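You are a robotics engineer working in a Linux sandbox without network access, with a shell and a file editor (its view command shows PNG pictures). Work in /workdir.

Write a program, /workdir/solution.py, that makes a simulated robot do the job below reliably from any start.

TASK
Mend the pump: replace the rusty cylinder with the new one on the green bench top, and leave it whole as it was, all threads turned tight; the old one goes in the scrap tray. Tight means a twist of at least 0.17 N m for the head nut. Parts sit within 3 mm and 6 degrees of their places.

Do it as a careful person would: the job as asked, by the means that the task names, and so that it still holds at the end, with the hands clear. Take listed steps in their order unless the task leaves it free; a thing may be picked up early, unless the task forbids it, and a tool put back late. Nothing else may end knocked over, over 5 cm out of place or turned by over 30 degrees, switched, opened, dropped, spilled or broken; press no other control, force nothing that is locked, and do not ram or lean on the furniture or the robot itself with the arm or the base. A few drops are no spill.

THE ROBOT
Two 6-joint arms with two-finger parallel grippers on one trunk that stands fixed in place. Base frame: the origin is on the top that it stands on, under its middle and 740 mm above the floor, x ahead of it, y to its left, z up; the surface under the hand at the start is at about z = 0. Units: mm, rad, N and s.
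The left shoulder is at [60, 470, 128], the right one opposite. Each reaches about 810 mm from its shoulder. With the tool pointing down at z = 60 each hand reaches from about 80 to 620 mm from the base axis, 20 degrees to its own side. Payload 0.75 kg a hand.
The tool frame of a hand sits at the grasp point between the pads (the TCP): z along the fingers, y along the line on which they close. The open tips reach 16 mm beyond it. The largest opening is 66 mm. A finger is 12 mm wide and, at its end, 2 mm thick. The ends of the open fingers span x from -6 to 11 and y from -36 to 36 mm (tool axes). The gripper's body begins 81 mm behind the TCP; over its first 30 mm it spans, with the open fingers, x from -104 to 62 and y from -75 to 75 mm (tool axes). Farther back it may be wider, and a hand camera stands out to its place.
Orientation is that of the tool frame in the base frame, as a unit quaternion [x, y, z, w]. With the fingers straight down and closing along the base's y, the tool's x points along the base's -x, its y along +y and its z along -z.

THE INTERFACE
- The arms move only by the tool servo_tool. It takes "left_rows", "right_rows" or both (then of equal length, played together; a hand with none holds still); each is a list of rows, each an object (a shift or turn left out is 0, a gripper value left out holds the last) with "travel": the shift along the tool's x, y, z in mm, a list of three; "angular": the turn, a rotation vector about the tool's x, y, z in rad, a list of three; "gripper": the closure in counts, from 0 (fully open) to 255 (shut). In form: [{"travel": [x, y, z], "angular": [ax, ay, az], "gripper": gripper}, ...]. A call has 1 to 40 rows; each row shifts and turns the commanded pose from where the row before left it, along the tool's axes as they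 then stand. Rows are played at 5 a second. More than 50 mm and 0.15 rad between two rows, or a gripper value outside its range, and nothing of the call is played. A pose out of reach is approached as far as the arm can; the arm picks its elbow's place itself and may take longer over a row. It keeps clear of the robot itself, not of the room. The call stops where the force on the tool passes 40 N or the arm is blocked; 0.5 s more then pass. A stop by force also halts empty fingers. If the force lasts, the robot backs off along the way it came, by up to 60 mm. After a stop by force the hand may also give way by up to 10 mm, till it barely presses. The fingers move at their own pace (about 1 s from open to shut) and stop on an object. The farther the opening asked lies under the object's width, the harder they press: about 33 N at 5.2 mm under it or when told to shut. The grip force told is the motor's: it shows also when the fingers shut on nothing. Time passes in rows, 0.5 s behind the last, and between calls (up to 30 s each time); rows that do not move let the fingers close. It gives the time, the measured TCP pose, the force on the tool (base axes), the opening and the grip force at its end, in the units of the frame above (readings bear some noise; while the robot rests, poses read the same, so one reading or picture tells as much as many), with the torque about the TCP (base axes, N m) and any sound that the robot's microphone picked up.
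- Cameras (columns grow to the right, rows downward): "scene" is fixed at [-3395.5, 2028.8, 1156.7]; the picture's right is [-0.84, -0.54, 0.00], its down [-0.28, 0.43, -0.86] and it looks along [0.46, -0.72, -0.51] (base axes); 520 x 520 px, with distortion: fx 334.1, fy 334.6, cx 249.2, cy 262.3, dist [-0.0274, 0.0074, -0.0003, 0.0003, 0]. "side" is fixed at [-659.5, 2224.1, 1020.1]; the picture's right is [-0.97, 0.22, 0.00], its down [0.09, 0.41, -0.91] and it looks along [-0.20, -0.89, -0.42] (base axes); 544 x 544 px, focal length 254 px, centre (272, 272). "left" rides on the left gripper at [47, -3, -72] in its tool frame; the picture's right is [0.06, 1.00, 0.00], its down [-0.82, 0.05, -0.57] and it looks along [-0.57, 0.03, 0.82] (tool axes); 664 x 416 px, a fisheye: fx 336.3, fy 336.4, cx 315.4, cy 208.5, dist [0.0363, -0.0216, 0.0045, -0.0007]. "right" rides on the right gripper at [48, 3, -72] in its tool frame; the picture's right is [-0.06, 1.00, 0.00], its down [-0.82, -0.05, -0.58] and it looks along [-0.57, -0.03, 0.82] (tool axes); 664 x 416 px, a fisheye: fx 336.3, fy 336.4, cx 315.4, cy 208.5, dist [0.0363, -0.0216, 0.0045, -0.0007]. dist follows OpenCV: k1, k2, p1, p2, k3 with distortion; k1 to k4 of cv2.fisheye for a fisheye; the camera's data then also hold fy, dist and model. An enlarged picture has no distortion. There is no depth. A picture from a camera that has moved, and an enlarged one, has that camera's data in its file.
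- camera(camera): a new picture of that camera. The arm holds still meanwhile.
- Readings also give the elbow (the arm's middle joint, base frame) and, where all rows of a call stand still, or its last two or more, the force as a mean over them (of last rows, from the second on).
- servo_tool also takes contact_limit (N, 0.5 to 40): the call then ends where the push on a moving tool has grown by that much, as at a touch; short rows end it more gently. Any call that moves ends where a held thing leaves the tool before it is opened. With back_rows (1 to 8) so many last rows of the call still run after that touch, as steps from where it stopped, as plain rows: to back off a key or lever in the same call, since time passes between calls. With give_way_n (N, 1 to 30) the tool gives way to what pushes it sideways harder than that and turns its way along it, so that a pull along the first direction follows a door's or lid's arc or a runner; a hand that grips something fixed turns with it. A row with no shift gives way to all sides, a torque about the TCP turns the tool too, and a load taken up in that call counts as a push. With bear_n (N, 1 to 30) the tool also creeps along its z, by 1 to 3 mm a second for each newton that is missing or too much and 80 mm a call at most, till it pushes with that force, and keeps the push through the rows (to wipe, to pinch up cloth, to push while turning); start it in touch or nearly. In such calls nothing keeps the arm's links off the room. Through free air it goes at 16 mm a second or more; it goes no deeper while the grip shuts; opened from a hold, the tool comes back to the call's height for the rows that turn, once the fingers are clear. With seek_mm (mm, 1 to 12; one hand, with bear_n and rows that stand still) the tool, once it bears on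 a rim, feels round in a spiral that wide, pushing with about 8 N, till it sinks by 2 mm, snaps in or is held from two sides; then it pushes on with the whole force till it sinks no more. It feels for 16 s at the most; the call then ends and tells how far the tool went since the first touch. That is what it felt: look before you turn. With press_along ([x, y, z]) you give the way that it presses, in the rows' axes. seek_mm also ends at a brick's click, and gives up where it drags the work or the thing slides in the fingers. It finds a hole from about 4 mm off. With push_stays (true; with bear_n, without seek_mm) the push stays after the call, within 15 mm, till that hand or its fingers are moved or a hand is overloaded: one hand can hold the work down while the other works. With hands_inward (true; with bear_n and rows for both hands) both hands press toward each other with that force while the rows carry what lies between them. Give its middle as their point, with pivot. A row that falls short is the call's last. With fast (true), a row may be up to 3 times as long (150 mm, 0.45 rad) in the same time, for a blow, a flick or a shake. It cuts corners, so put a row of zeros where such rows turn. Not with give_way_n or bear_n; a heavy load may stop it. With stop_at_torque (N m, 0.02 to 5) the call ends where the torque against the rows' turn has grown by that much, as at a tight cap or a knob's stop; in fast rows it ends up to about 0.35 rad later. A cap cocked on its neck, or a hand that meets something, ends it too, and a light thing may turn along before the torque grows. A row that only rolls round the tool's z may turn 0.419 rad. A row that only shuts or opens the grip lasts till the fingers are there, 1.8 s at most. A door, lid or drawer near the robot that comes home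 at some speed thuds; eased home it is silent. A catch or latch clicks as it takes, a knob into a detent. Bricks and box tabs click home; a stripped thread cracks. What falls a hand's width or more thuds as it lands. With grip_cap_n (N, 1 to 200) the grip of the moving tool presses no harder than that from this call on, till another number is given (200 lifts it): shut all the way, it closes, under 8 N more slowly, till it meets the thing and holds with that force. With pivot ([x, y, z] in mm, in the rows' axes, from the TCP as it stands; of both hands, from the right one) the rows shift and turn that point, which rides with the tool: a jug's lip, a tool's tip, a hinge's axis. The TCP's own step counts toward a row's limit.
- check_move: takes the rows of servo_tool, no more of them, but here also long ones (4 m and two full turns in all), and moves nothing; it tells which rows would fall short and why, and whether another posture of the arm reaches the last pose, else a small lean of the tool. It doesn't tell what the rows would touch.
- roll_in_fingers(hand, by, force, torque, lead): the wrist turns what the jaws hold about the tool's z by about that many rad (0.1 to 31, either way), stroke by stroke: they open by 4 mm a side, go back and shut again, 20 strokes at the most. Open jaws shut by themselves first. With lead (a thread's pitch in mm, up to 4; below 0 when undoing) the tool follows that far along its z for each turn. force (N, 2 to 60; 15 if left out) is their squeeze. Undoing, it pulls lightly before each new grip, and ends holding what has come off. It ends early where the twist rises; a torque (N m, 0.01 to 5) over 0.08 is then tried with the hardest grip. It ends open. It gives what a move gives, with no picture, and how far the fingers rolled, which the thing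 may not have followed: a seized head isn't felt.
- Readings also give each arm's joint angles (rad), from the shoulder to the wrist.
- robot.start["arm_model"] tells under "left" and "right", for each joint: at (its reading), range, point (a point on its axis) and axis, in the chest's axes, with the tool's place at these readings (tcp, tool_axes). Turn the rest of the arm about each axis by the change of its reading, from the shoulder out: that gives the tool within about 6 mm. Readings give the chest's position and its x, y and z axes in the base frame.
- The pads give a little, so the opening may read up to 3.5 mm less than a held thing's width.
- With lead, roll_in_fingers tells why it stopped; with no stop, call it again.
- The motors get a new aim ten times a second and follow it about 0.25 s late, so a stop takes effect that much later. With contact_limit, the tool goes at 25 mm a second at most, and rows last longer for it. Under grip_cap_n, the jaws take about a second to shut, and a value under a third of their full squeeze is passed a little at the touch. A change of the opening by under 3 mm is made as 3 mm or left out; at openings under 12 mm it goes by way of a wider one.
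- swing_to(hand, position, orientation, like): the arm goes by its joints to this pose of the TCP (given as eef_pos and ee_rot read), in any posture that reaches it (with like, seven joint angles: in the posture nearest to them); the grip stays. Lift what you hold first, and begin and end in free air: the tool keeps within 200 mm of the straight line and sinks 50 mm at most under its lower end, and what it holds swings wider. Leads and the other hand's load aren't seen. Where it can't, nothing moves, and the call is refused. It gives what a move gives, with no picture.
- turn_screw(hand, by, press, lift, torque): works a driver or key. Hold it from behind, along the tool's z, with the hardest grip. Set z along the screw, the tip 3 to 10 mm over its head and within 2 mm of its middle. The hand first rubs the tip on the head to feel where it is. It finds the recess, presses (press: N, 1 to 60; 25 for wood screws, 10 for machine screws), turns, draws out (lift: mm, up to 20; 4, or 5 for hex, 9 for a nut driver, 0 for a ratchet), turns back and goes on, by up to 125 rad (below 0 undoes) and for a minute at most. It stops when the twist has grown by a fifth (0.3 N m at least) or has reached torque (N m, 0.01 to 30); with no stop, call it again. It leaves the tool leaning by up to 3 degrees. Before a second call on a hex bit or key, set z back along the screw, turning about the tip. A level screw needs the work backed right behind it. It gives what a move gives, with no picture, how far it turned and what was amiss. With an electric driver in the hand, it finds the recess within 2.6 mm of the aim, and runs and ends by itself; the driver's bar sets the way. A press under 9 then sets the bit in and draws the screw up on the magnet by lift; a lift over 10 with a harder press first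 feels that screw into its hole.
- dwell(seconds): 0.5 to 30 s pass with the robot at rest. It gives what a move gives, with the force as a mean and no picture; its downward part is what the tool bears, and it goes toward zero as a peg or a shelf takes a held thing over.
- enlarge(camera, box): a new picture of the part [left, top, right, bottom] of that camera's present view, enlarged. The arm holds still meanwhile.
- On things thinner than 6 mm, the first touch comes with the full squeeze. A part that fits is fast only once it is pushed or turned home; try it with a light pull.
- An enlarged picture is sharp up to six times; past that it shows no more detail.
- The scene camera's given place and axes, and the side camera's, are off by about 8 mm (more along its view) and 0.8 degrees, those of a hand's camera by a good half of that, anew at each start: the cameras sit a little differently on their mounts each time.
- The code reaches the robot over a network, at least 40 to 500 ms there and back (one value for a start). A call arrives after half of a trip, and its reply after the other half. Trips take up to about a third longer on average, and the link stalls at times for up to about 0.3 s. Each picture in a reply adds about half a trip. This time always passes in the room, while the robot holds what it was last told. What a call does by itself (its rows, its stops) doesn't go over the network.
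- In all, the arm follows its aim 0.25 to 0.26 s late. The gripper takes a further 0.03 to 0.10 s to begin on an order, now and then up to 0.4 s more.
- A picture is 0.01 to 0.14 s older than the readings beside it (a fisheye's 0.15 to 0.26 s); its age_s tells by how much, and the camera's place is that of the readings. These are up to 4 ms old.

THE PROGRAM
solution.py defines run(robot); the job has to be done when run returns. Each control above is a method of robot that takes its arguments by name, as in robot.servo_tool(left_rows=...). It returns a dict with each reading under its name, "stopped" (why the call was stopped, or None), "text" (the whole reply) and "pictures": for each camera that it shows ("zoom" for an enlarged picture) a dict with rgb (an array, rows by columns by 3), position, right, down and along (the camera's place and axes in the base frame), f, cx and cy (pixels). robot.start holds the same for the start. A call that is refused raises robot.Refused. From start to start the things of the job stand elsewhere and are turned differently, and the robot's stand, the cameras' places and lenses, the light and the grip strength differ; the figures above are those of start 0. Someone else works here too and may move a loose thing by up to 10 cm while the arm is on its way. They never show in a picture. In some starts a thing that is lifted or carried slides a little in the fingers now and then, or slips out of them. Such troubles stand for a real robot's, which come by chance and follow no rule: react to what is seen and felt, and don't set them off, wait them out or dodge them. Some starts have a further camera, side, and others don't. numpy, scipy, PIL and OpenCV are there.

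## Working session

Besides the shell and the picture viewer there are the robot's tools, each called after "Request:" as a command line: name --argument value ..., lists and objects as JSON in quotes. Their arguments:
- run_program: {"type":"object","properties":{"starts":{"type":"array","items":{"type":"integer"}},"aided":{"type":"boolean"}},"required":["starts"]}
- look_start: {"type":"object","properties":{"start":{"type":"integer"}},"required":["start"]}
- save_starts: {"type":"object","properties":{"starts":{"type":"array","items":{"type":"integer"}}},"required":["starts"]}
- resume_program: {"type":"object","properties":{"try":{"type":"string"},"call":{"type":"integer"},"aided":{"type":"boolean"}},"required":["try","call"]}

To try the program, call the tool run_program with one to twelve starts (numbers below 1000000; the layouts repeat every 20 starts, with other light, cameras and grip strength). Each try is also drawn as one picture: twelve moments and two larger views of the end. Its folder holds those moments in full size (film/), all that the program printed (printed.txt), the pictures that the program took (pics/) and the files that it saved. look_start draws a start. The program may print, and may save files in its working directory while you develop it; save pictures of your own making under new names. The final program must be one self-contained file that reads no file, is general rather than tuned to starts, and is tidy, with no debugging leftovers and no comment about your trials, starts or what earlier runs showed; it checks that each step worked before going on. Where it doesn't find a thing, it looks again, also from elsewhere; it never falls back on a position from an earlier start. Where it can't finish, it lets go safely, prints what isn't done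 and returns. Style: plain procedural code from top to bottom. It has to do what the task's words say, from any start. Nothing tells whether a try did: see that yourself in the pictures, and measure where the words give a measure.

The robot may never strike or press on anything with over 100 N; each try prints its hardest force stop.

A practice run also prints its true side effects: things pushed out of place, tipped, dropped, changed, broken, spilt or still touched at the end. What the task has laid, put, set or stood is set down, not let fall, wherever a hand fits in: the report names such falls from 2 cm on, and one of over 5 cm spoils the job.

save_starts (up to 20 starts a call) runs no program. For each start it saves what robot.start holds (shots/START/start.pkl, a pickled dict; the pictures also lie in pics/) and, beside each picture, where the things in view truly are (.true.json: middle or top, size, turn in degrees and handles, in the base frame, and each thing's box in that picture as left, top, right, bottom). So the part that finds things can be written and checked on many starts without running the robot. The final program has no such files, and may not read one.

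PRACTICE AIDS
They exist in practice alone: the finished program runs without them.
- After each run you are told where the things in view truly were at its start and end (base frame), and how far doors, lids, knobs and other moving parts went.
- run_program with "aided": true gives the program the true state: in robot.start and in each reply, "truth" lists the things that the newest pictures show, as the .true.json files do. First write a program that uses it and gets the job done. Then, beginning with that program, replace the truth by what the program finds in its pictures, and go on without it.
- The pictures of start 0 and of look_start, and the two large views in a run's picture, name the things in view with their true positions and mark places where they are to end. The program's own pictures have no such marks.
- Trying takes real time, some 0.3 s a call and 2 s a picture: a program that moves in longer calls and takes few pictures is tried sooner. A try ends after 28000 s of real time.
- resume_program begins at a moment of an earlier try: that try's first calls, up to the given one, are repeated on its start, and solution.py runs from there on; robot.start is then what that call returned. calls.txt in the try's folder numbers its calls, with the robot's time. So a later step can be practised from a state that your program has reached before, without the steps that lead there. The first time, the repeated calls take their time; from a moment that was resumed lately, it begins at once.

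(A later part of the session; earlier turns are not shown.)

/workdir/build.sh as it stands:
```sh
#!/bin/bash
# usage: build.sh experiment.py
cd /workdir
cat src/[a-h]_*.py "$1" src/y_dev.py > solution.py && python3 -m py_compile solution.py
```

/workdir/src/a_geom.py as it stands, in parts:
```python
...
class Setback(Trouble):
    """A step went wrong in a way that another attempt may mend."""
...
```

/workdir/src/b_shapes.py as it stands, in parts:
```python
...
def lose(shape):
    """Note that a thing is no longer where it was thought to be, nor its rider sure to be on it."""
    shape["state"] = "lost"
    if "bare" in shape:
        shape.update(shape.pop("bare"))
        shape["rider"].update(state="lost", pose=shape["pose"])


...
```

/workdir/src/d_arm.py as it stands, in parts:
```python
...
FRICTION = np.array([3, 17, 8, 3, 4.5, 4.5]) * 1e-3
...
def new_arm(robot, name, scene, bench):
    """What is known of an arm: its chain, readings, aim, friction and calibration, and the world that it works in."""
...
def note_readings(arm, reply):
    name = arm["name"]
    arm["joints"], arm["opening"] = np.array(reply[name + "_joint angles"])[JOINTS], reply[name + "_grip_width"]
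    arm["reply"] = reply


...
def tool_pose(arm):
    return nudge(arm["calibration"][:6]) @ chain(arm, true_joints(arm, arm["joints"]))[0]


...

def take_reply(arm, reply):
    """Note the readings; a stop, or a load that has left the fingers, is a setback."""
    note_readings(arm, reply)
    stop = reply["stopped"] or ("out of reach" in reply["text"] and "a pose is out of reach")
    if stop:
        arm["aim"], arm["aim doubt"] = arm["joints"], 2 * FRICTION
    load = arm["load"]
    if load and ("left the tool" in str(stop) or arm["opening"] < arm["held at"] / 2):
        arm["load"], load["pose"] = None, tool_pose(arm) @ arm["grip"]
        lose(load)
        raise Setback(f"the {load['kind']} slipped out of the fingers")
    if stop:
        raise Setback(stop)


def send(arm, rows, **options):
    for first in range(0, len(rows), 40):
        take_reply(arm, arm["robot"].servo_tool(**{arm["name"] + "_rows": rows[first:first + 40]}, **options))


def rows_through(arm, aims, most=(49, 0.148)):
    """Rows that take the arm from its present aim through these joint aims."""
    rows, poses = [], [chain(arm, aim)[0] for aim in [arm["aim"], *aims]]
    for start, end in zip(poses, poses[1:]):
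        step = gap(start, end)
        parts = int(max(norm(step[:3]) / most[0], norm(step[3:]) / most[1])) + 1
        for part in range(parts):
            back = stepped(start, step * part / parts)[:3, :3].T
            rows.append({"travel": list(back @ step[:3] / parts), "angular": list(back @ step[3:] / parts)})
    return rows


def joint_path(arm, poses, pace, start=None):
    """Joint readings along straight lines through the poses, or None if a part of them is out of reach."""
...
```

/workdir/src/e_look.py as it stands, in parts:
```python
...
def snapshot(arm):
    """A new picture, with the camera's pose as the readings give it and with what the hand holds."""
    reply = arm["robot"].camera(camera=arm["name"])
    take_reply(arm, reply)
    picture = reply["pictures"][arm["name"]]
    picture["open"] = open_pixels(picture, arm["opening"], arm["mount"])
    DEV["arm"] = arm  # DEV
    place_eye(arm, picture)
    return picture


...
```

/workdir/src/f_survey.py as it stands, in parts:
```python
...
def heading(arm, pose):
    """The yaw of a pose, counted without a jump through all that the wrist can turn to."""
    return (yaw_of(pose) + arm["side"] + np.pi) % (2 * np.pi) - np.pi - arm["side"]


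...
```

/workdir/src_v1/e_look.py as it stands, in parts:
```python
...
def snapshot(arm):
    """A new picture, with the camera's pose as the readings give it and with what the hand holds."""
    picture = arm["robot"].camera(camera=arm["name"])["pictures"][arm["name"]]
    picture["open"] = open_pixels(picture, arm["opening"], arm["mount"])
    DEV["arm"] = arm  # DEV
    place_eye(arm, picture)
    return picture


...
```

Request:
run_program --starts '[40,54,55,56,57,58]' --aided true

```text
start 40: the program ran to its end; ended at 9 s after 4 calls; force stops 0; side effects: none; picture: runs/019_start40/film.png
truly, at the start (base frame, mm): cylinder middle [357.0, 84.0, 25.0], turned -99.0 degrees; head gasket middle [175.0, 75.0, 160.0], turned -90.0 degrees; head cover middle [175.0, 75.0, 176.0], turned -90.0 degrees; cylinder middle [175.0, -115.0, 125.0], turned -90.0 degrees; valve plate middle [175.0, -115.0, 154.0], turned -90.0 degrees; head gasket middle [175.0, -115.0, 160.0], turned -90.0 degrees; head cover middle [175.0, -115.0, 175.0], turned -90.0 degrees; copper pipe middle [175.0, -20.0, 203.0], turned -90.0 degrees; head nut middle [136.0, 75.0, 194.0], turned -90.0 degrees; head nut middle [214.0, 75.0, 194.0], turned -90.0 degrees; head nut middle [136.0, -115.0, 194.0], turned -90.0 degrees; head nut middle [214.0, -115.0, 194.0], turned -90.0 degrees; rusty cylinder middle [175.0, 75.0, 125.0], turned -90.0 degrees; pump scrap top [317.0, 217.0, 4.0], turned -122.0 degrees; leaflet middle [387.0, -242.0, 133.0], turned -88.0 degrees; scrap tray middle [317.0, 217.0, 13.0], turned -122.0 degrees
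truly, at the end (base frame, mm): cylinder middle [357.0, 84.0, 25.0], turned -99.0 degrees; valve plate middle [175.0, 75.0, 154.0], turned -90.0 degrees; head gasket middle [175.0, 75.0, 160.0], turned -90.0 degrees; head cover middle [175.0, 75.0, 176.0], turned -90.0 degrees; cylinder middle [175.0, -115.0, 125.0], turned -90.0 degrees; valve plate middle [175.0, -115.0, 154.0], turned -90.0 degrees; head gasket middle [175.0, -115.0, 160.0], turned -90.0 degrees; head cover middle [175.0, -115.0, 175.0], turned -90.0 degrees; copper pipe middle [175.0, -20.0, 203.0], turned -90.0 degrees; head nut middle [136.0, 75.0, 194.0], turned -90.0 degrees; head nut middle [214.0, 75.0, 194.0], turned -90.0 degrees; head nut middle [136.0, -115.0, 194.0], turned -90.0 degrees; head nut middle [214.0, -115.0, 194.0], turned -90.0 degrees; rusty cylinder middle [175.0, 75.0, 125.0], turned -90.0 degrees; pump scrap top [317.0, 217.0, 4.0], turned -122.0 degrees; leaflet middle [387.0, -242.0, 133.0], turned -88.0 degrees
EXC KeyError('left_joint angles')

start 54: the program ran to its end; ended at 9 s after 4 calls; force stops 0; side effects: none; picture: runs/019_start54/film.png
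truly, at the start (base frame, mm): cylinder middle [70.0, -255.0, 25.0], turned 145.0 degrees; valve plate middle [125.0, 125.0, 154.0], turned -90.0 degrees; head gasket middle [125.0, 125.0, 160.0], turned -90.0 degrees; head cover middle [125.0, 125.0, 176.0], turned -90.0 degrees; cylinder middle [125.0, -65.0, 125.0], turned -90.0 degrees; valve plate middle [125.0, -65.0, 154.0], turned -90.0 degrees; head gasket middle [125.0, -65.0, 160.0], turned -90.0 degrees; head cover middle [125.0, -65.0, 175.0], turned -90.0 degrees; head nut middle [164.0, 125.0, 194.0], turned -90.0 degrees; head nut middle [164.0, -65.0, 194.0], turned -90.0 degrees; rusty cylinder middle [125.0, 125.0, 125.0], turned -90.0 degrees; pump scrap top [283.0, 216.0, 4.0], turned -81.0 degrees; scrap tray middle [283.0, 216.0, 13.0], turned -81.0 degrees; leaflet middle [330.0, -208.0, 133.0], turned -94.0 degrees
truly, at the end (base frame, mm): cylinder middle [70.0, -255.0, 25.0], turned 145.0 degrees; valve plate middle [125.0, 125.0, 154.0], turned -90.0 degrees; head gasket middle [125.0, 125.0, 160.0], turned -90.0 degrees; head cover middle [125.0, 125.0, 176.0], turned -90.0 degrees; cylinder middle [125.0, -65.0, 125.0], turned -90.0 degrees; valve plate middle [125.0, -65.0, 154.0], turned -90.0 degrees; head gasket middle [125.0, -65.0, 160.0], turned -90.0 degrees; head cover middle [125.0, -65.0, 175.0], turned -90.0 degrees; copper pipe middle [125.0, 30.0, 203.0], turned -90.0 degrees; head nut middle [86.0, 125.0, 194.0], turned -90.0 degrees; head nut middle [164.0, 125.0, 194.0], turned -90.0 degrees; head nut middle [86.0, -65.0, 194.0], turned -90.0 degrees; head nut middle [164.0, -65.0, 194.0], turned -90.0 degrees; rusty cylinder middle [125.0, 125.0, 125.0], turned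 -90.0 degrees; pump scrap top [283.0, 216.0, 4.0], turned -81.0 degrees; leaflet middle [330.0, -208.0, 133.0], turned -94.0 degrees
EXC KeyError('left_joint angles')

start 55: the program ran to its end; ended at 0 s after 0 calls; force stops 0; side effects: none; picture: runs/019_start55/film.png
truly, at the start (base frame, mm): cylinder middle [119.0, -272.0, 25.0], turned -68.0 degrees; valve plate middle [125.0, 75.0, 154.0], turned -90.0 degrees; head gasket middle [125.0, 75.0, 160.0], turned -90.0 degrees; head cover middle [125.0, 75.0, 176.0], turned -90.0 degrees; cylinder middle [125.0, -115.0, 125.0], turned -90.0 degrees; valve plate middle [125.0, -115.0, 154.0], turned -90.0 degrees; head gasket middle [125.0, -115.0, 160.0], turned -90.0 degrees; head cover middle [125.0, -115.0, 175.0], turned -90.0 degrees; copper pipe middle [125.0, -20.0, 203.0], turned -90.0 degrees; head nut middle [86.0, 75.0, 194.0], turned -90.0 degrees; head nut middle [164.0, 75.0, 194.0], turned -90.0 degrees; head nut middle [86.0, -115.0, 194.0], turned -90.0 degrees; head nut middle [164.0, -115.0, 194.0], turned -90.0 degrees; rusty cylinder middle [125.0, 75.0, 125.0], turned -90.0 degrees; pump scrap top [167.0, 274.0, 4.0], turned -60.0 degrees; leaflet middle [317.0, -307.0, 133.0], turned -94.0 degrees
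truly, at the end (base frame, mm): cylinder middle [119.0, -272.0, 25.0], turned -68.0 degrees; valve plate middle [125.0, 75.0, 154.0], turned -90.0 degrees; head gasket middle [125.0, 75.0, 160.0], turned -90.0 degrees; head cover middle [125.0, 75.0, 176.0], turned -90.0 degrees; cylinder middle [125.0, -115.0, 125.0], turned -90.0 degrees; valve plate middle [125.0, -115.0, 154.0], turned -90.0 degrees; head gasket middle [125.0, -115.0, 160.0], turned -90.0 degrees; head cover middle [125.0, -115.0, 175.0], turned -90.0 degrees; copper pipe middle [125.0, -20.0, 203.0], turned -90.0 degrees; head nut middle [86.0, 75.0, 194.0], turned -90.0 degrees; head nut middle [164.0, 75.0, 194.0], turned -90.0 degrees; head nut middle [86.0, -115.0, 194.0], turned -90.0 degrees; head nut middle [164.0, -115.0, 194.0], turned -90.0 degrees; rusty cylinder middle [125.0, 75.0, 125.0], turned -90.0 degrees; pump scrap top [167.0, 274.0, 4.0], turned -60.0 degrees; leaflet middle [317.0, -307.0, 133.0], turned -94.0 degrees
EXC Setback('the left hand cannot reach [230. 340. 320.]')

start 56: the program ran to its end; ended at 0 s after 0 calls; force stops 0; side effects: none; picture: runs/019_start56/film.png
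truly, at the start (base frame, mm): cylinder middle [297.0, 107.0, 25.0], turned 119.0 degrees; valve plate middle [175.0, 25.0, 154.0], turned -90.0 degrees; head gasket middle [175.0, 25.0, 160.0], turned -90.0 degrees; head cover middle [175.0, 25.0, 176.0], turned -90.0 degrees; cylinder middle [175.0, -165.0, 125.0], turned -90.0 degrees; valve plate middle [175.0, -165.0, 154.0], turned -90.0 degrees; head gasket middle [175.0, -165.0, 160.0], turned -90.0 degrees; head cover middle [175.0, -165.0, 175.0], turned -90.0 degrees; copper pipe middle [175.0, -70.0, 203.0], turned -90.0 degrees; head nut middle [136.0, 25.0, 194.0], turned -90.0 degrees; head nut middle [214.0, 25.0, 194.0], turned -90.0 degrees; head nut middle [136.0, -165.0, 194.0], turned -90.0 degrees; head nut middle [214.0, -165.0, 194.0], turned -90.0 degrees; rusty cylinder middle [175.0, 25.0, 125.0], turned -90.0 degrees; pump scrap top [179.0, 213.0, 4.0], turned -82.0 degrees; leaflet middle [381.0, -348.0, 133.0], turned -93.0 degrees
truly, at the end (base frame, mm): cylinder middle [297.0, 107.0, 25.0], turned 119.0 degrees; valve plate middle [175.0, 25.0, 154.0], turned -90.0 degrees; head gasket middle [175.0, 25.0, 160.0], turned -90.0 degrees; head cover middle [175.0, 25.0, 176.0], turned -90.0 degrees; cylinder middle [175.0, -165.0, 125.0], turned -90.0 degrees; valve plate middle [175.0, -165.0, 154.0], turned -90.0 degrees; head gasket middle [175.0, -165.0, 160.0], turned -90.0 degrees; head cover middle [175.0, -165.0, 175.0], turned -90.0 degrees; copper pipe middle [175.0, -70.0, 203.0], turned -90.0 degrees; head nut middle [136.0, 25.0, 194.0], turned -90.0 degrees; head nut middle [214.0, 25.0, 194.0], turned -90.0 degrees; head nut middle [136.0, -165.0, 194.0], turned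 -90.0 degrees; head nut middle [214.0, -165.0, 194.0], turned -90.0 degrees; rusty cylinder middle [175.0, 25.0, 125.0], turned -90.0 degrees; pump scrap top [179.0, 213.0, 4.0], turned -82.0 degrees; leaflet middle [381.0, -348.0, 133.0], turned -93.0 degrees
EXC Setback('the left hand cannot reach [230. 340. 320.]')

start 57: the program ran to its end; ended at 9 s after 4 calls; force stops 0; side effects: none; picture: runs/019_start57/film.png
truly, at the start (base frame, mm): cylinder middle [296.0, 55.0, 25.0], turned -42.0 degrees; valve plate middle [175.0, 125.0, 154.0], turned -90.0 degrees; head gasket middle [175.0, 125.0, 160.0], turned -90.0 degrees; head cover middle [175.0, 125.0, 176.0], turned -90.0 degrees; cylinder middle [175.0, -65.0, 125.0], turned -90.0 degrees; valve plate middle [175.0, -65.0, 154.0], turned -90.0 degrees; head gasket middle [175.0, -65.0, 160.0], turned -90.0 degrees; head cover middle [175.0, -65.0, 175.0], turned -90.0 degrees; copper pipe middle [175.0, 30.0, 203.0], turned -90.0 degrees; head nut middle [136.0, 125.0, 194.0], turned -90.0 degrees; head nut middle [214.0, 125.0, 194.0], turned -90.0 degrees; head nut middle [136.0, -65.0, 194.0], turned -90.0 degrees; head nut middle [214.0, -65.0, 194.0], turned -90.0 degrees; rusty cylinder middle [175.0, 125.0, 125.0], turned -90.0 degrees; pump scrap top [244.0, 294.0, 4.0], turned -100.0 degrees; scrap tray middle [244.0, 294.0, 13.0], turned -100.0 degrees
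truly, at the end (base frame, mm): cylinder middle [296.0, 55.0, 25.0], turned -42.0 degrees; valve plate middle [175.0, 125.0, 154.0], turned -90.0 degrees; head gasket middle [175.0, 125.0, 160.0], turned -90.0 degrees; head cover middle [175.0, 125.0, 176.0], turned -90.0 degrees; cylinder middle [175.0, -65.0, 125.0], turned -90.0 degrees; valve plate middle [175.0, -65.0, 154.0], turned -90.0 degrees; head gasket middle [175.0, -65.0, 160.0], turned -90.0 degrees; head cover middle [175.0, -65.0, 175.0], turned -90.0 degrees; copper pipe middle [175.0, 30.0, 203.0], turned -90.0 degrees; head nut middle [136.0, 125.0, 194.0], turned -90.0 degrees; head nut middle [214.0, 125.0, 194.0], turned -90.0 degrees; head nut middle [136.0, -65.0, 194.0], turned -90.0 degrees; head nut middle [214.0, -65.0, 194.0], turned -90.0 degrees; rusty cylinder middle [175.0, 125.0, 125.0], turned -90.0 degrees; pump scrap top [244.0, 294.0, 4.0], turned -100.0 degrees; leaflet middle [355.0, -233.0, 133.0], turned -90.0 degrees
EXC KeyError('left_joint angles')

start 58: the program ran to its end; ended at 9 s after 4 calls; force stops 0; side effects: none; picture: runs/019_start58/film.png
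truly, at the start (base frame, mm): cylinder middle [57.0, -299.0, 25.0], turned 177.0 degrees; valve plate middle [175.0, 25.0, 154.0], turned -90.0 degrees; head gasket middle [175.0, 25.0, 160.0], turned -90.0 degrees; head cover middle [175.0, 25.0, 176.0], turned -90.0 degrees; cylinder middle [175.0, -165.0, 125.0], turned -90.0 degrees; head gasket middle [175.0, -165.0, 160.0], turned -90.0 degrees; head cover middle [175.0, -165.0, 175.0], turned -90.0 degrees; copper pipe middle [175.0, -70.0, 203.0], turned -90.0 degrees; head nut middle [136.0, 25.0, 194.0], turned -90.0 degrees; head nut middle [214.0, 25.0, 194.0], turned -90.0 degrees; head nut middle [136.0, -165.0, 194.0], turned -90.0 degrees; head nut middle [214.0, -165.0, 194.0], turned -90.0 degrees; rusty cylinder middle [175.0, 25.0, 125.0], turned -90.0 degrees; pump scrap top [227.0, 213.0, 4.0], turned -64.0 degrees; leaflet middle [352.0, -308.0, 133.0], turned -93.0 degrees; chip shield middle [200.0, 640.0, 29.0], turned 0.0 degrees
truly, at the end (base frame, mm): cylinder middle [57.0, -299.0, 25.0], turned 177.0 degrees; valve plate middle [175.0, 25.0, 154.0], turned -90.0 degrees; head gasket middle [175.0, 25.0, 160.0], turned -90.0 degrees; head cover middle [175.0, 25.0, 176.0], turned -90.0 degrees; cylinder middle [175.0, -165.0, 125.0], turned -90.0 degrees; valve plate middle [175.0, -165.0, 154.0], turned -90.0 degrees; head gasket middle [175.0, -165.0, 160.0], turned -90.0 degrees; head cover middle [175.0, -165.0, 175.0], turned -90.0 degrees; copper pipe middle [175.0, -70.0, 203.0], turned -90.0 degrees; head nut middle [136.0, 25.0, 194.0], turned -90.0 degrees; head nut middle [214.0, 25.0, 194.0], turned -90.0 degrees; head nut middle [136.0, -165.0, 194.0], turned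 -90.0 degrees; head nut middle [214.0, -165.0, 194.0], turned -90.0 degrees; rusty cylinder middle [175.0, 25.0, 125.0], turned -90.0 degrees; pump scrap top [227.0, 213.0, 4.0], turned -64.0 degrees; leaflet middle [352.0, -308.0, 133.0], turned -93.0 degrees
EXC KeyError('left_joint angles')
```

```bash
cd /workdir && python3 - <<'E'
e=open('src/e_look.py').read()
e=e.replace('''    reply = arm["robot"].camera(camera=arm["name"])
    take_reply(arm, reply)
    picture = reply["pictures"][arm["name"]]
''','''    picture = arm["robot"].camera(camera=arm["name"])["pictures"][arm["name"]]
''')
open('src/e_look.py','w').write(e)
d=open('src/d_arm.py').read()
i=d.index('def take_reply(');j=d.index('def rows_through')
d=d[:i]+'''def send(arm, rows, **options):
    """Play rows; a stop, or a load that has left the fingers, is a setback."""
    for first in range(0, len(rows), 40):
        reply = arm["robot"].servo_tool(**{arm["name"] + "_rows": rows[first:first + 40]}, **options)
        note_readings(arm, reply)
        stop = reply["stopped"] or ("out of reach" in reply["text"] and "a pose is out of reach")
        if stop:
            arm["aim"], arm["aim doubt"] = arm["joints"], 2 * FRICTION
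        load = arm["load"]
        if load and ("left the tool" in str(stop) or arm["opening"] < arm["held at"] / 2):
            arm["load"], load["pose"] = None, tool_pose(arm) @ arm["grip"]
            lose(load)
            raise Setback(f"the {load['kind']} slipped out of the fingers")
        if stop:
            raise Setback(stop)


'''+d[j:]
open('src/d_arm.py','w').write(d)
E
./build.sh dev/drops.py; python3 - <<'E'
import sys,pickle; sys.path.insert(0,'/workdir')
import numpy as np, solution as S
class R: pass
for k in range(20):
    r=R();r.start=pickle.load(open(f'/workdir/shots/{k}/start.pkl','rb'))
    out=[]
    for n in ('left','right'):
        a=S.new_arm(r,n,{},{})
        out.append(f"{S.tool_pose(a)[:3,3].round()} {np.degrees(S.heading(a,S.tool_pose(a))):.0f} {a['joints']}")
    if k in(0,1,14,15,16): print(k,*out)
E
grep -h "would meet\|out of reach" runs/01[78]*/printed.txt | cut -c1-420 | head -5
```

```text
0 [254. 138. 341.] -0 [1.04 0.19 0.94 0.   2.02 1.04] [ 300. -470.  326.] 0 [ 0.   -0.34  1.58 -0.    1.9  -0.  ]
1 [315. 314. 341.] -0 [ 0.55 -0.13  1.33  0.    1.95  0.55] [ 300. -470.  326.] 0 [ 0.   -0.34  1.58 -0.    1.9  -0.  ]
14 [285. 213. 340.] 0 [0.85 0.02 1.16 0.   1.97 0.85] [ 300. -470.  326.] 0 [ 0.   -0.34  1.58 -0.    1.9  -0.  ]
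15 [270. 105. 340.] -0 [1.05 0.38 0.65 0.   2.12 1.04] [ 266. -118.  339.] 0 [1.04 0.3  0.78 0.   2.08 1.04]
16 [259. 130. 340.] -0 [1.04 0.23 0.87 0.   2.05 1.04] [ 259. -131.  340.] 0 [1.04 0.23 0.88 0.   2.04 1.04]
[191 p48]   ! servo_tool None ["right hand out of reach, approached as far as the arm can: row 5 (row 5: the arm would meet the robot's body; short by 4.0 mm and 0.0 rad)"]
[192 p48]   ! servo_tool None ["right hand out of reach, approached as far as the arm can: row 1 (row 1: the arm would meet the robot's body; short by 5.0 mm and 0.017 rad)"]
[193 p48]   ! servo_tool None ["right hand out of reach, approached as far as the arm can: row 1 (row 1: the arm would meet the robot's body; short by 5.0 mm and 0.017 rad)"]
[194 p48]   ! servo_tool None ["right hand out of reach, approached as far as the arm can: row 1 (row 1: the arm would meet the robot's body; short by 5.0 mm and 0.017 rad)"]
[195 p48]   ! servo_tool None ["right hand out of reach, approached as far as the arm can: row 1 (row 1: the arm would meet the robot's body; short by 5.0 mm and 0.017 rad)"]
```

```bash
cd /workdir && ls && ls src dev runs && wc -l src/*.py && cat src/a_geom.py src/b_shapes.py
```

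```text
__pycache__
build.sh
dev
last.sh
mont.py
pics
runs
shots
solution.py
src
src_v1
start0
tools_list.py
v
dev:
G.pkl
c1.py
c2.py
common.py
cur.py
drift.py
drops.py
dry.py
e1.py
e10.py
e11.py
e2.py
e3.py
e4.py
e5.py
e6.py
e7.py
e8.py
e9.py
edge0.py
empty.py
f1.py
f2.py
f3.py
full.py
g1.py
g2.py
g3.py
g4.py
g5.pkl
g5.py
g6.py
k1.py
k2.py
m1.py
m2.py
meas.py
odd.py
p1.py
r1.py
t1.py
util.py
view.py
vis0.py

runs:
002_start0
003_start0
004_start0
004_start20
005_start1
006_start1
007_start1
008_start1
009_start1
010_start1
011_start1
012_start1
013_start1
014_start1
015_start1
016_start1
017_start22
017_start23
017_start24
017_start25
018_start26
018_start27
018_start28
018_start29
018_start30
018_start31
018_start32
018_start33
019_start40
019_start54
019_start55
019_start56
019_start57
019_start58

src:
a_geom.py
b_shapes.py
c_vision.py
d_arm.py
e_look.py
f_survey.py
g_handle.py
h_steps.py
y_dev.py
   85 src/a_geom.py
  194 src/b_shapes.py
  191 src/c_vision.py
  215 src/d_arm.py
  125 src/e_look.py
  220 src/f_survey.py
  199 src/g_handle.py
  289 src/h_steps.py
  124 src/y_dev.py
 1642 total
"""Replace the rusty cylinder of a twin-head compressor pump with the new one.

All places are in the pump's frame: the origin is on the bench under its middle, x runs along a head's studs, y from
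head to head and z up. Units are mm, rad and N. The arms' readings are only rough, so the true pose of a hand comes
from fitting the edges of the pump's known shape to the pictures of that hand's camera.
"""
import cv2
import numpy as np
from scipy.optimize import least_squares
from scipy.spatial import ConvexHull
from scipy.spatial.transform import Rotation

inv = np.linalg.inv
norm = np.linalg.norm


class Trouble(Exception):
    """The job cannot go on."""


class Setback(Trouble):
    """A step went wrong in a way that another attempt may mend."""


# ---------------------------------------------------------------- poses

def pose_of(place=(0, 0, 0), turn=(0, 0, 0)):
    pose = np.eye(4)
    pose[:3, :3] = cv2.Rodrigues(np.array(turn, float))[0]
    pose[:3, 3] = place
    return pose


def nudge(step):
    return pose_of(step[:3], step[3:])


def shifted(pose, x=0, y=0, z=0):
    return pose_of((x, y, z)) @ pose


def stepped(pose, step):
    """The pose shifted and turned about its own origin, in the outer axes."""
    new = pose_of(turn=step[3:]) @ pose
    new[:3, 3] = pose[:3, 3] + step[:3]
    return new


def gap(start, end):
    """The step that takes one pose to the other."""
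    turn = Rotation.from_matrix(end[:3, :3] @ start[:3, :3].T).as_rotvec()
    return np.r_[end[:3, 3] - start[:3, 3], turn]


def carry(pose, points):
    """Points in the outer frame; a stack of poses gives a stack of points."""
    return points @ np.swapaxes(pose[..., :3, :3], -1, -2) + (pose[:, None, :3, 3] if pose.ndim > 2 else pose[:3, 3])


def yaw_of(pose):
    return np.arctan2(-pose[0, 1], pose[1, 1])


def tilt_of(pose):
    return np.arccos(np.clip(pose[2, 2], -1, 1))


def upright(place, yaw=0):
    return pose_of(place, (0, 0, yaw))


def hand_at(place, yaw=0, lean=0):
    """A tool that points down, with its camera looking towards yaw; a lean raises the camera's view."""
    return upright(place, yaw) @ pose_of(turn=(0, np.pi - lean, 0))


def grid(*axes):
    """All steps made of the given values of x, y, z and the three turns."""
    return np.stack(np.meshgrid(*axes, indexing="ij"), -1).reshape(-1, 6).astype(float)


def span(half, step):
    return np.arange(-half, half + step / 2, step)


# ---------------------------------------------------------------- shapes
# A thing has edges (points with tangents), rods (round bars, seen by their outline) and convex solids. Its state is
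# "fixed" on the pump, "loose", "held", "lost", or "riding" on another part. Of a part are also known the width and
# the height at which the fingertips pinch it, and the turns that leave it looking the same.

HEAD_Y, STUD_X, STUD_TOP, PISTON_TOP = 95, 39, 194, 133
CYLINDER_Z, PLATE_Z, GASKET_Z, NUT_Z, PORT_TOP, PIPE_Z = 100, 150, 158, 184, 189, 224
NUT_H, THREAD, PITCH, LEG = 20, 6.3, 1.0, 48
TIP = 16
FORM = ("edges", "rods", "solids", "corners")
ROUND = np.array([upright((0, 0, 0), yaw) for yaw in np.arange(24) * np.pi / 12])
TWOFOLD = ROUND[::12]


def line(start, end, count):
    start, end = np.array(start, float), np.array(end, float)
    points = np.linspace(start, end, count + 2)[1:-1]
    return np.c_[points, np.tile((end - start) / norm(end - start), (count, 1))]


def ring(x, y, z, radius, count):
    angle = np.arange(count) * 2 * np.pi / count
    cos, sin = np.cos(angle), np.sin(angle)
    return np.c_[x + radius * cos, y + radius * sin, z + 0 * cos, -sin, cos, 0 * cos]


def oblong(x, y, z, spacing):
    corners = [(-x, -y, z), (x, -y, z), (x, y, z), (-x, y, z)]
    return [line(a, b, int(norm(np.subtract(a, b)) / spacing)) for a, b in zip(corners, corners[1:] + corners[:1])]


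def block(xs, ys, zs):
    return np.array([(x, y, z) for x in xs for y in ys for z in zs])


def post(x, y, radius, zs):
    return np.vstack([ring(x, y, z, radius, 16)[:, :3] for z in zs])


def thing(kind, pose, edges, solids, rods=(), **facts):
    planes = [np.unique(ConvexHull(points).equations.round(5), axis=0) for points in solids]
    return {"kind": kind, "pose": pose, "seat": pose, "state": "loose", "edges": np.vstack(edges), "rods": list(rods),
            "solids": planes, "corners": np.unique(np.vstack(solids), axis=0), **facts}


def pump_body():
    edges = oblong(65.1, 170.1, 8, 6) + [ring(x, y, 8.5, 3.5, 8) for x in (-55, 55) for y in (-158, 158)]
    motor = post(0, 52, 45, (-160, 160))[:, [0, 2, 1]]
    solids = [block((-65, 65), (-170, 170), (0, 8)), motor, block((-50, -40), (-40, 40), (30, 72))]
    rods = []
    for y in (-HEAD_Y, HEAD_Y):
        edges += [ring(0, y, PISTON_TOP, 19.5, 28), ring(0, y, 128.2, 22, 28), ring(0, y, 133.3, 3.55, 12)]
        solids += [block((-48, 48), (y - 34, y + 34), (8, CYLINDER_Z)), post(0, y, 20, (116, 132))]
        for x in (-STUD_X, STUD_X):
            edges.append(ring(x, y, STUD_TOP + 0.2, 2, 16))
            solids.append(post(x, y, 2.9, (CYLINDER_Z, STUD_TOP - 0.5)))
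            rods.append(((x, y, CYLINDER_Z + 3), (x, y, STUD_TOP), 2.95, 18))
    return thing("body", np.eye(4), edges, solids, rods)


def cylinder_shape(pose):
    edges = [ring(0, 0, 50, 27.55, 48), ring(0, 0, 50, 23.95, 24), ring(0, 0, 48.5, 22.45, 48)]
    profile = ((0, 22.6), (0, 27.5), (48.4, 22.6), (50.2, 24.2), (50.2, 27.5))
    wall = np.stack([ring(0, 0, z, radius, 12)[:, :3] for z, radius in profile], 1)
    solids = [np.vstack(pair) for pair in zip(wall, np.roll(wall, 1, 0))]
    return thing("cylinder", pose, edges, solids, width=54.6, pinch=30, middle=25, twins=ROUND)


def plate_shape(pose):
    edges = oblong(50, 27.95, 8, 4) + [ring(x, 0, 8, 3.95, 16) for x in (-STUD_X, STUD_X)]
    return thing("plate", pose, edges, [block((-50, 50), (-28, 28), (0, 8))], width=55.5, pinch=3, middle=4, twins=TWOFOLD)


def valve_shape(pose):
    """The origin is that of the plate in whose pocket the valve sits."""
    edges = [ring(0, 0, 18.2, 3.95, 16)]
    return thing("valve", pose, edges, [post(0, 0, 8.5, (4, 17))], width=16.5, pinch=9, middle=10, twins=ROUND)


def gasket_shape(pose):
    solids = [block((-51.2, 51.2), (-29.2, 29.2), (-0.5, 4))]
    return thing("gasket", pose, oblong(51.15, 29.2, 0, 6), solids, width=57.9, pinch=0, middle=2, twins=TWOFOLD)


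def cover_shape(pose):
    """The origin is that of the gasket on which the cover sits."""
    edges = [ring(0, 0, 31.2, 9.6, 24)]
    for side in (-1, 1):
        edges += [line((side * 50, -28, 26), (side * 50, 28, 26), 16), ring(side * STUD_X, 0, 26, 4, 16)]
        for a, b in ((-50, -22.6), (-12.6, 12.6), (22.6, 50)):
            edges.append(line((a, side * 27.95, 26), (b, side * 27.95, 26), 7))
        for x in (12.55, 15.65, 19.55, 22.65):
            edges.append(line((side * x, -28, 26), (side * x, 28, 26), 8))
    solids = [block((-50, 50), (-28, 28), (4, 26)), post(0, 0, 9.5, (26, 31))]
    return thing("cover", pose, edges, solids, width=55.5, pinch=12, middle=15, twins=TWOFOLD)


def nut_shape(pose):
    edges = [ring(0, 0, NUT_H + 0.2, 11.8, 36), ring(0, 0, NUT_H + 0.2, 3.1, 20)]
    solids = [post(0, 0, 12.3, (10, NUT_H)), post(0, 0, 7.5, (0, 10))]
    return thing("nut", pose, edges, solids, width=22.6, pinch=5, middle=15, twins=ROUND)


def pipe_shape(pose):
    """The origin is in the middle of the bar, which runs along x; the legs point down."""
    bend = 15
    rods = [((bend - HEAD_Y, 0, 0), (HEAD_Y - bend, 0, 0), 5, 36)]
    edges, solids = [], [post(0, 0, 5.1, np.linspace(-88, 88, 9))[:, [2, 0, 1]]]
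    for side in (-1, 1):
        arc = [(side * (HEAD_Y - bend + bend * np.sin(a)), 0, bend * (np.cos(a) - 1)) for a in np.arange(5) * np.pi / 8]
        rods += [(start, end, 5, 2) for start, end in zip(arc, arc[1:])]
        rods.append((arc[-1], (side * HEAD_Y, 0, -LEG), 5, 12))
        edges.append(ring(side * HEAD_Y, 0, -LEG, 5, 12))
        solids.append(post(side * HEAD_Y, 0, 5.1, (-LEG - 0.5, -8)))
    return thing("pipe", pose, edges, solids, rods, width=7.7, pinch=-10, middle=0, twins=TWOFOLD)


def tray_shape(pose):
    solids = [block((-60, 60), (-50, 50), (0, 4))]
    for side in (-1, 1):
        solids += [block((side * 56, side * 60), (-50, 50), (0, 25)), block((-60, 60), (side * 46, side * 50), (0, 25))]
    return thing("tray", pose, oblong(60, 50, 25, 5), solids, middle=12, twins=TWOFOLD)


def finger_shape(opening, pose):
    edges, solids = [], []
    for side in (-1, 1):
        flip = np.array([1, side, 1])
        out = np.array([0, opening / 2, 0])
        for a, b, count in (((7, -0.1, TIP), (0.5, -0.1, TIP), 8), ((-1.17, -0.1, TIP), (-23.1, 6.07, -45), 30),
                            ((8.65, 2, TIP), (16, 17.53, -20), 16)):
            edges.append(line((a + out) * flip, (b + out) * flip, count))
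        blade = [(9.7, -0.8, 17), (-2.2, -0.8, 17), (9.7, 3, 17), (-2.2, 3, 17),
                 (22.5, 5.4, -45), (-24.5, 5.4, -45), (22.5, 30, -45), (-24.5, 30, -45)]
        solids.append((blade + out) * flip)
        solids.append(block((-25, 33), (side * (opening / 2 + 4.5), side * (opening / 2 + 45)), (-80, -42)))
    return thing("fingers", pose, edges, solids)


def stack(base, rider):
    """Make one shape of a part and the one that rides on it; a grip on the lower one lifts both."""
    base["bare"], base["rider"], rider["state"] = {key: base[key] for key in FORM}, rider, "riding"
    for key in FORM:
        base[key] = base[key] + rider[key] if isinstance(base[key], list) else np.vstack([base[key], rider[key]])


def lose(shape):
    """Note that a thing is no longer where it was thought to be, nor its rider sure to be on it."""
    shape["state"] = "lost"
    if "bare" in shape:
        shape.update(shape.pop("bare"))
        shape["rider"].update(state="lost", pose=shape["pose"])


def whole_pump():
    scene = {"body": pump_body(), "pipe": pipe_shape(upright((0, 0, PIPE_Z), np.pi / 2))}
    for side in (-1, 1):
        for shape, x, z in ((cylinder_shape, 0, CYLINDER_Z), (plate_shape, 0, PLATE_Z), (valve_shape, 0, PLATE_Z),
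                            (gasket_shape, 0, GASKET_Z), (cover_shape, 0, GASKET_Z)):
            part = shape(upright((x, side * HEAD_Y, z)))
            scene[part["kind"], side] = part
        for end in (-1, 1):
            scene["nut", side, end] = {**nut_shape(upright((end * STUD_X, side * HEAD_Y, NUT_Z))), "screwed": True}
    for shape in scene.values():
        shape["state"] = "fixed"
    for side in (-1, 1):
        stack(scene["plate", side], scene["valve", side])
        stack(scene["gasket", side], scene["cover", side])
    return scene


def present(scene, *but):
    """The things whose places are known."""
    return [shape for shape in scene.values()
            if shape["state"] in ("fixed", "loose") and not any(shape is other for other in but)]


def lowest(shape, pose=None):
    return carry(shape["pose"] if pose is None else pose, shape["corners"])[..., 2].min(-1)


def gap_to(shape, points):
    """About how far points lie outside a thing."""
    local = carry(inv(shape["pose"]), points)
    gaps = np.maximum(shape["corners"].min(0) - local, local - shape["corners"].max(0)).max(-1)
    near = gaps < 40
    gaps[near] = np.min([(local[near] @ planes[:, :3].T + planes[:, 3]).max(-1) for planes in shape["solids"]], 0)
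    return gaps


def middle_of(shape, pose=None):
    return carry(shape["pose"] if pose is None else pose, np.array([0, 0, shape["middle"]]))
```

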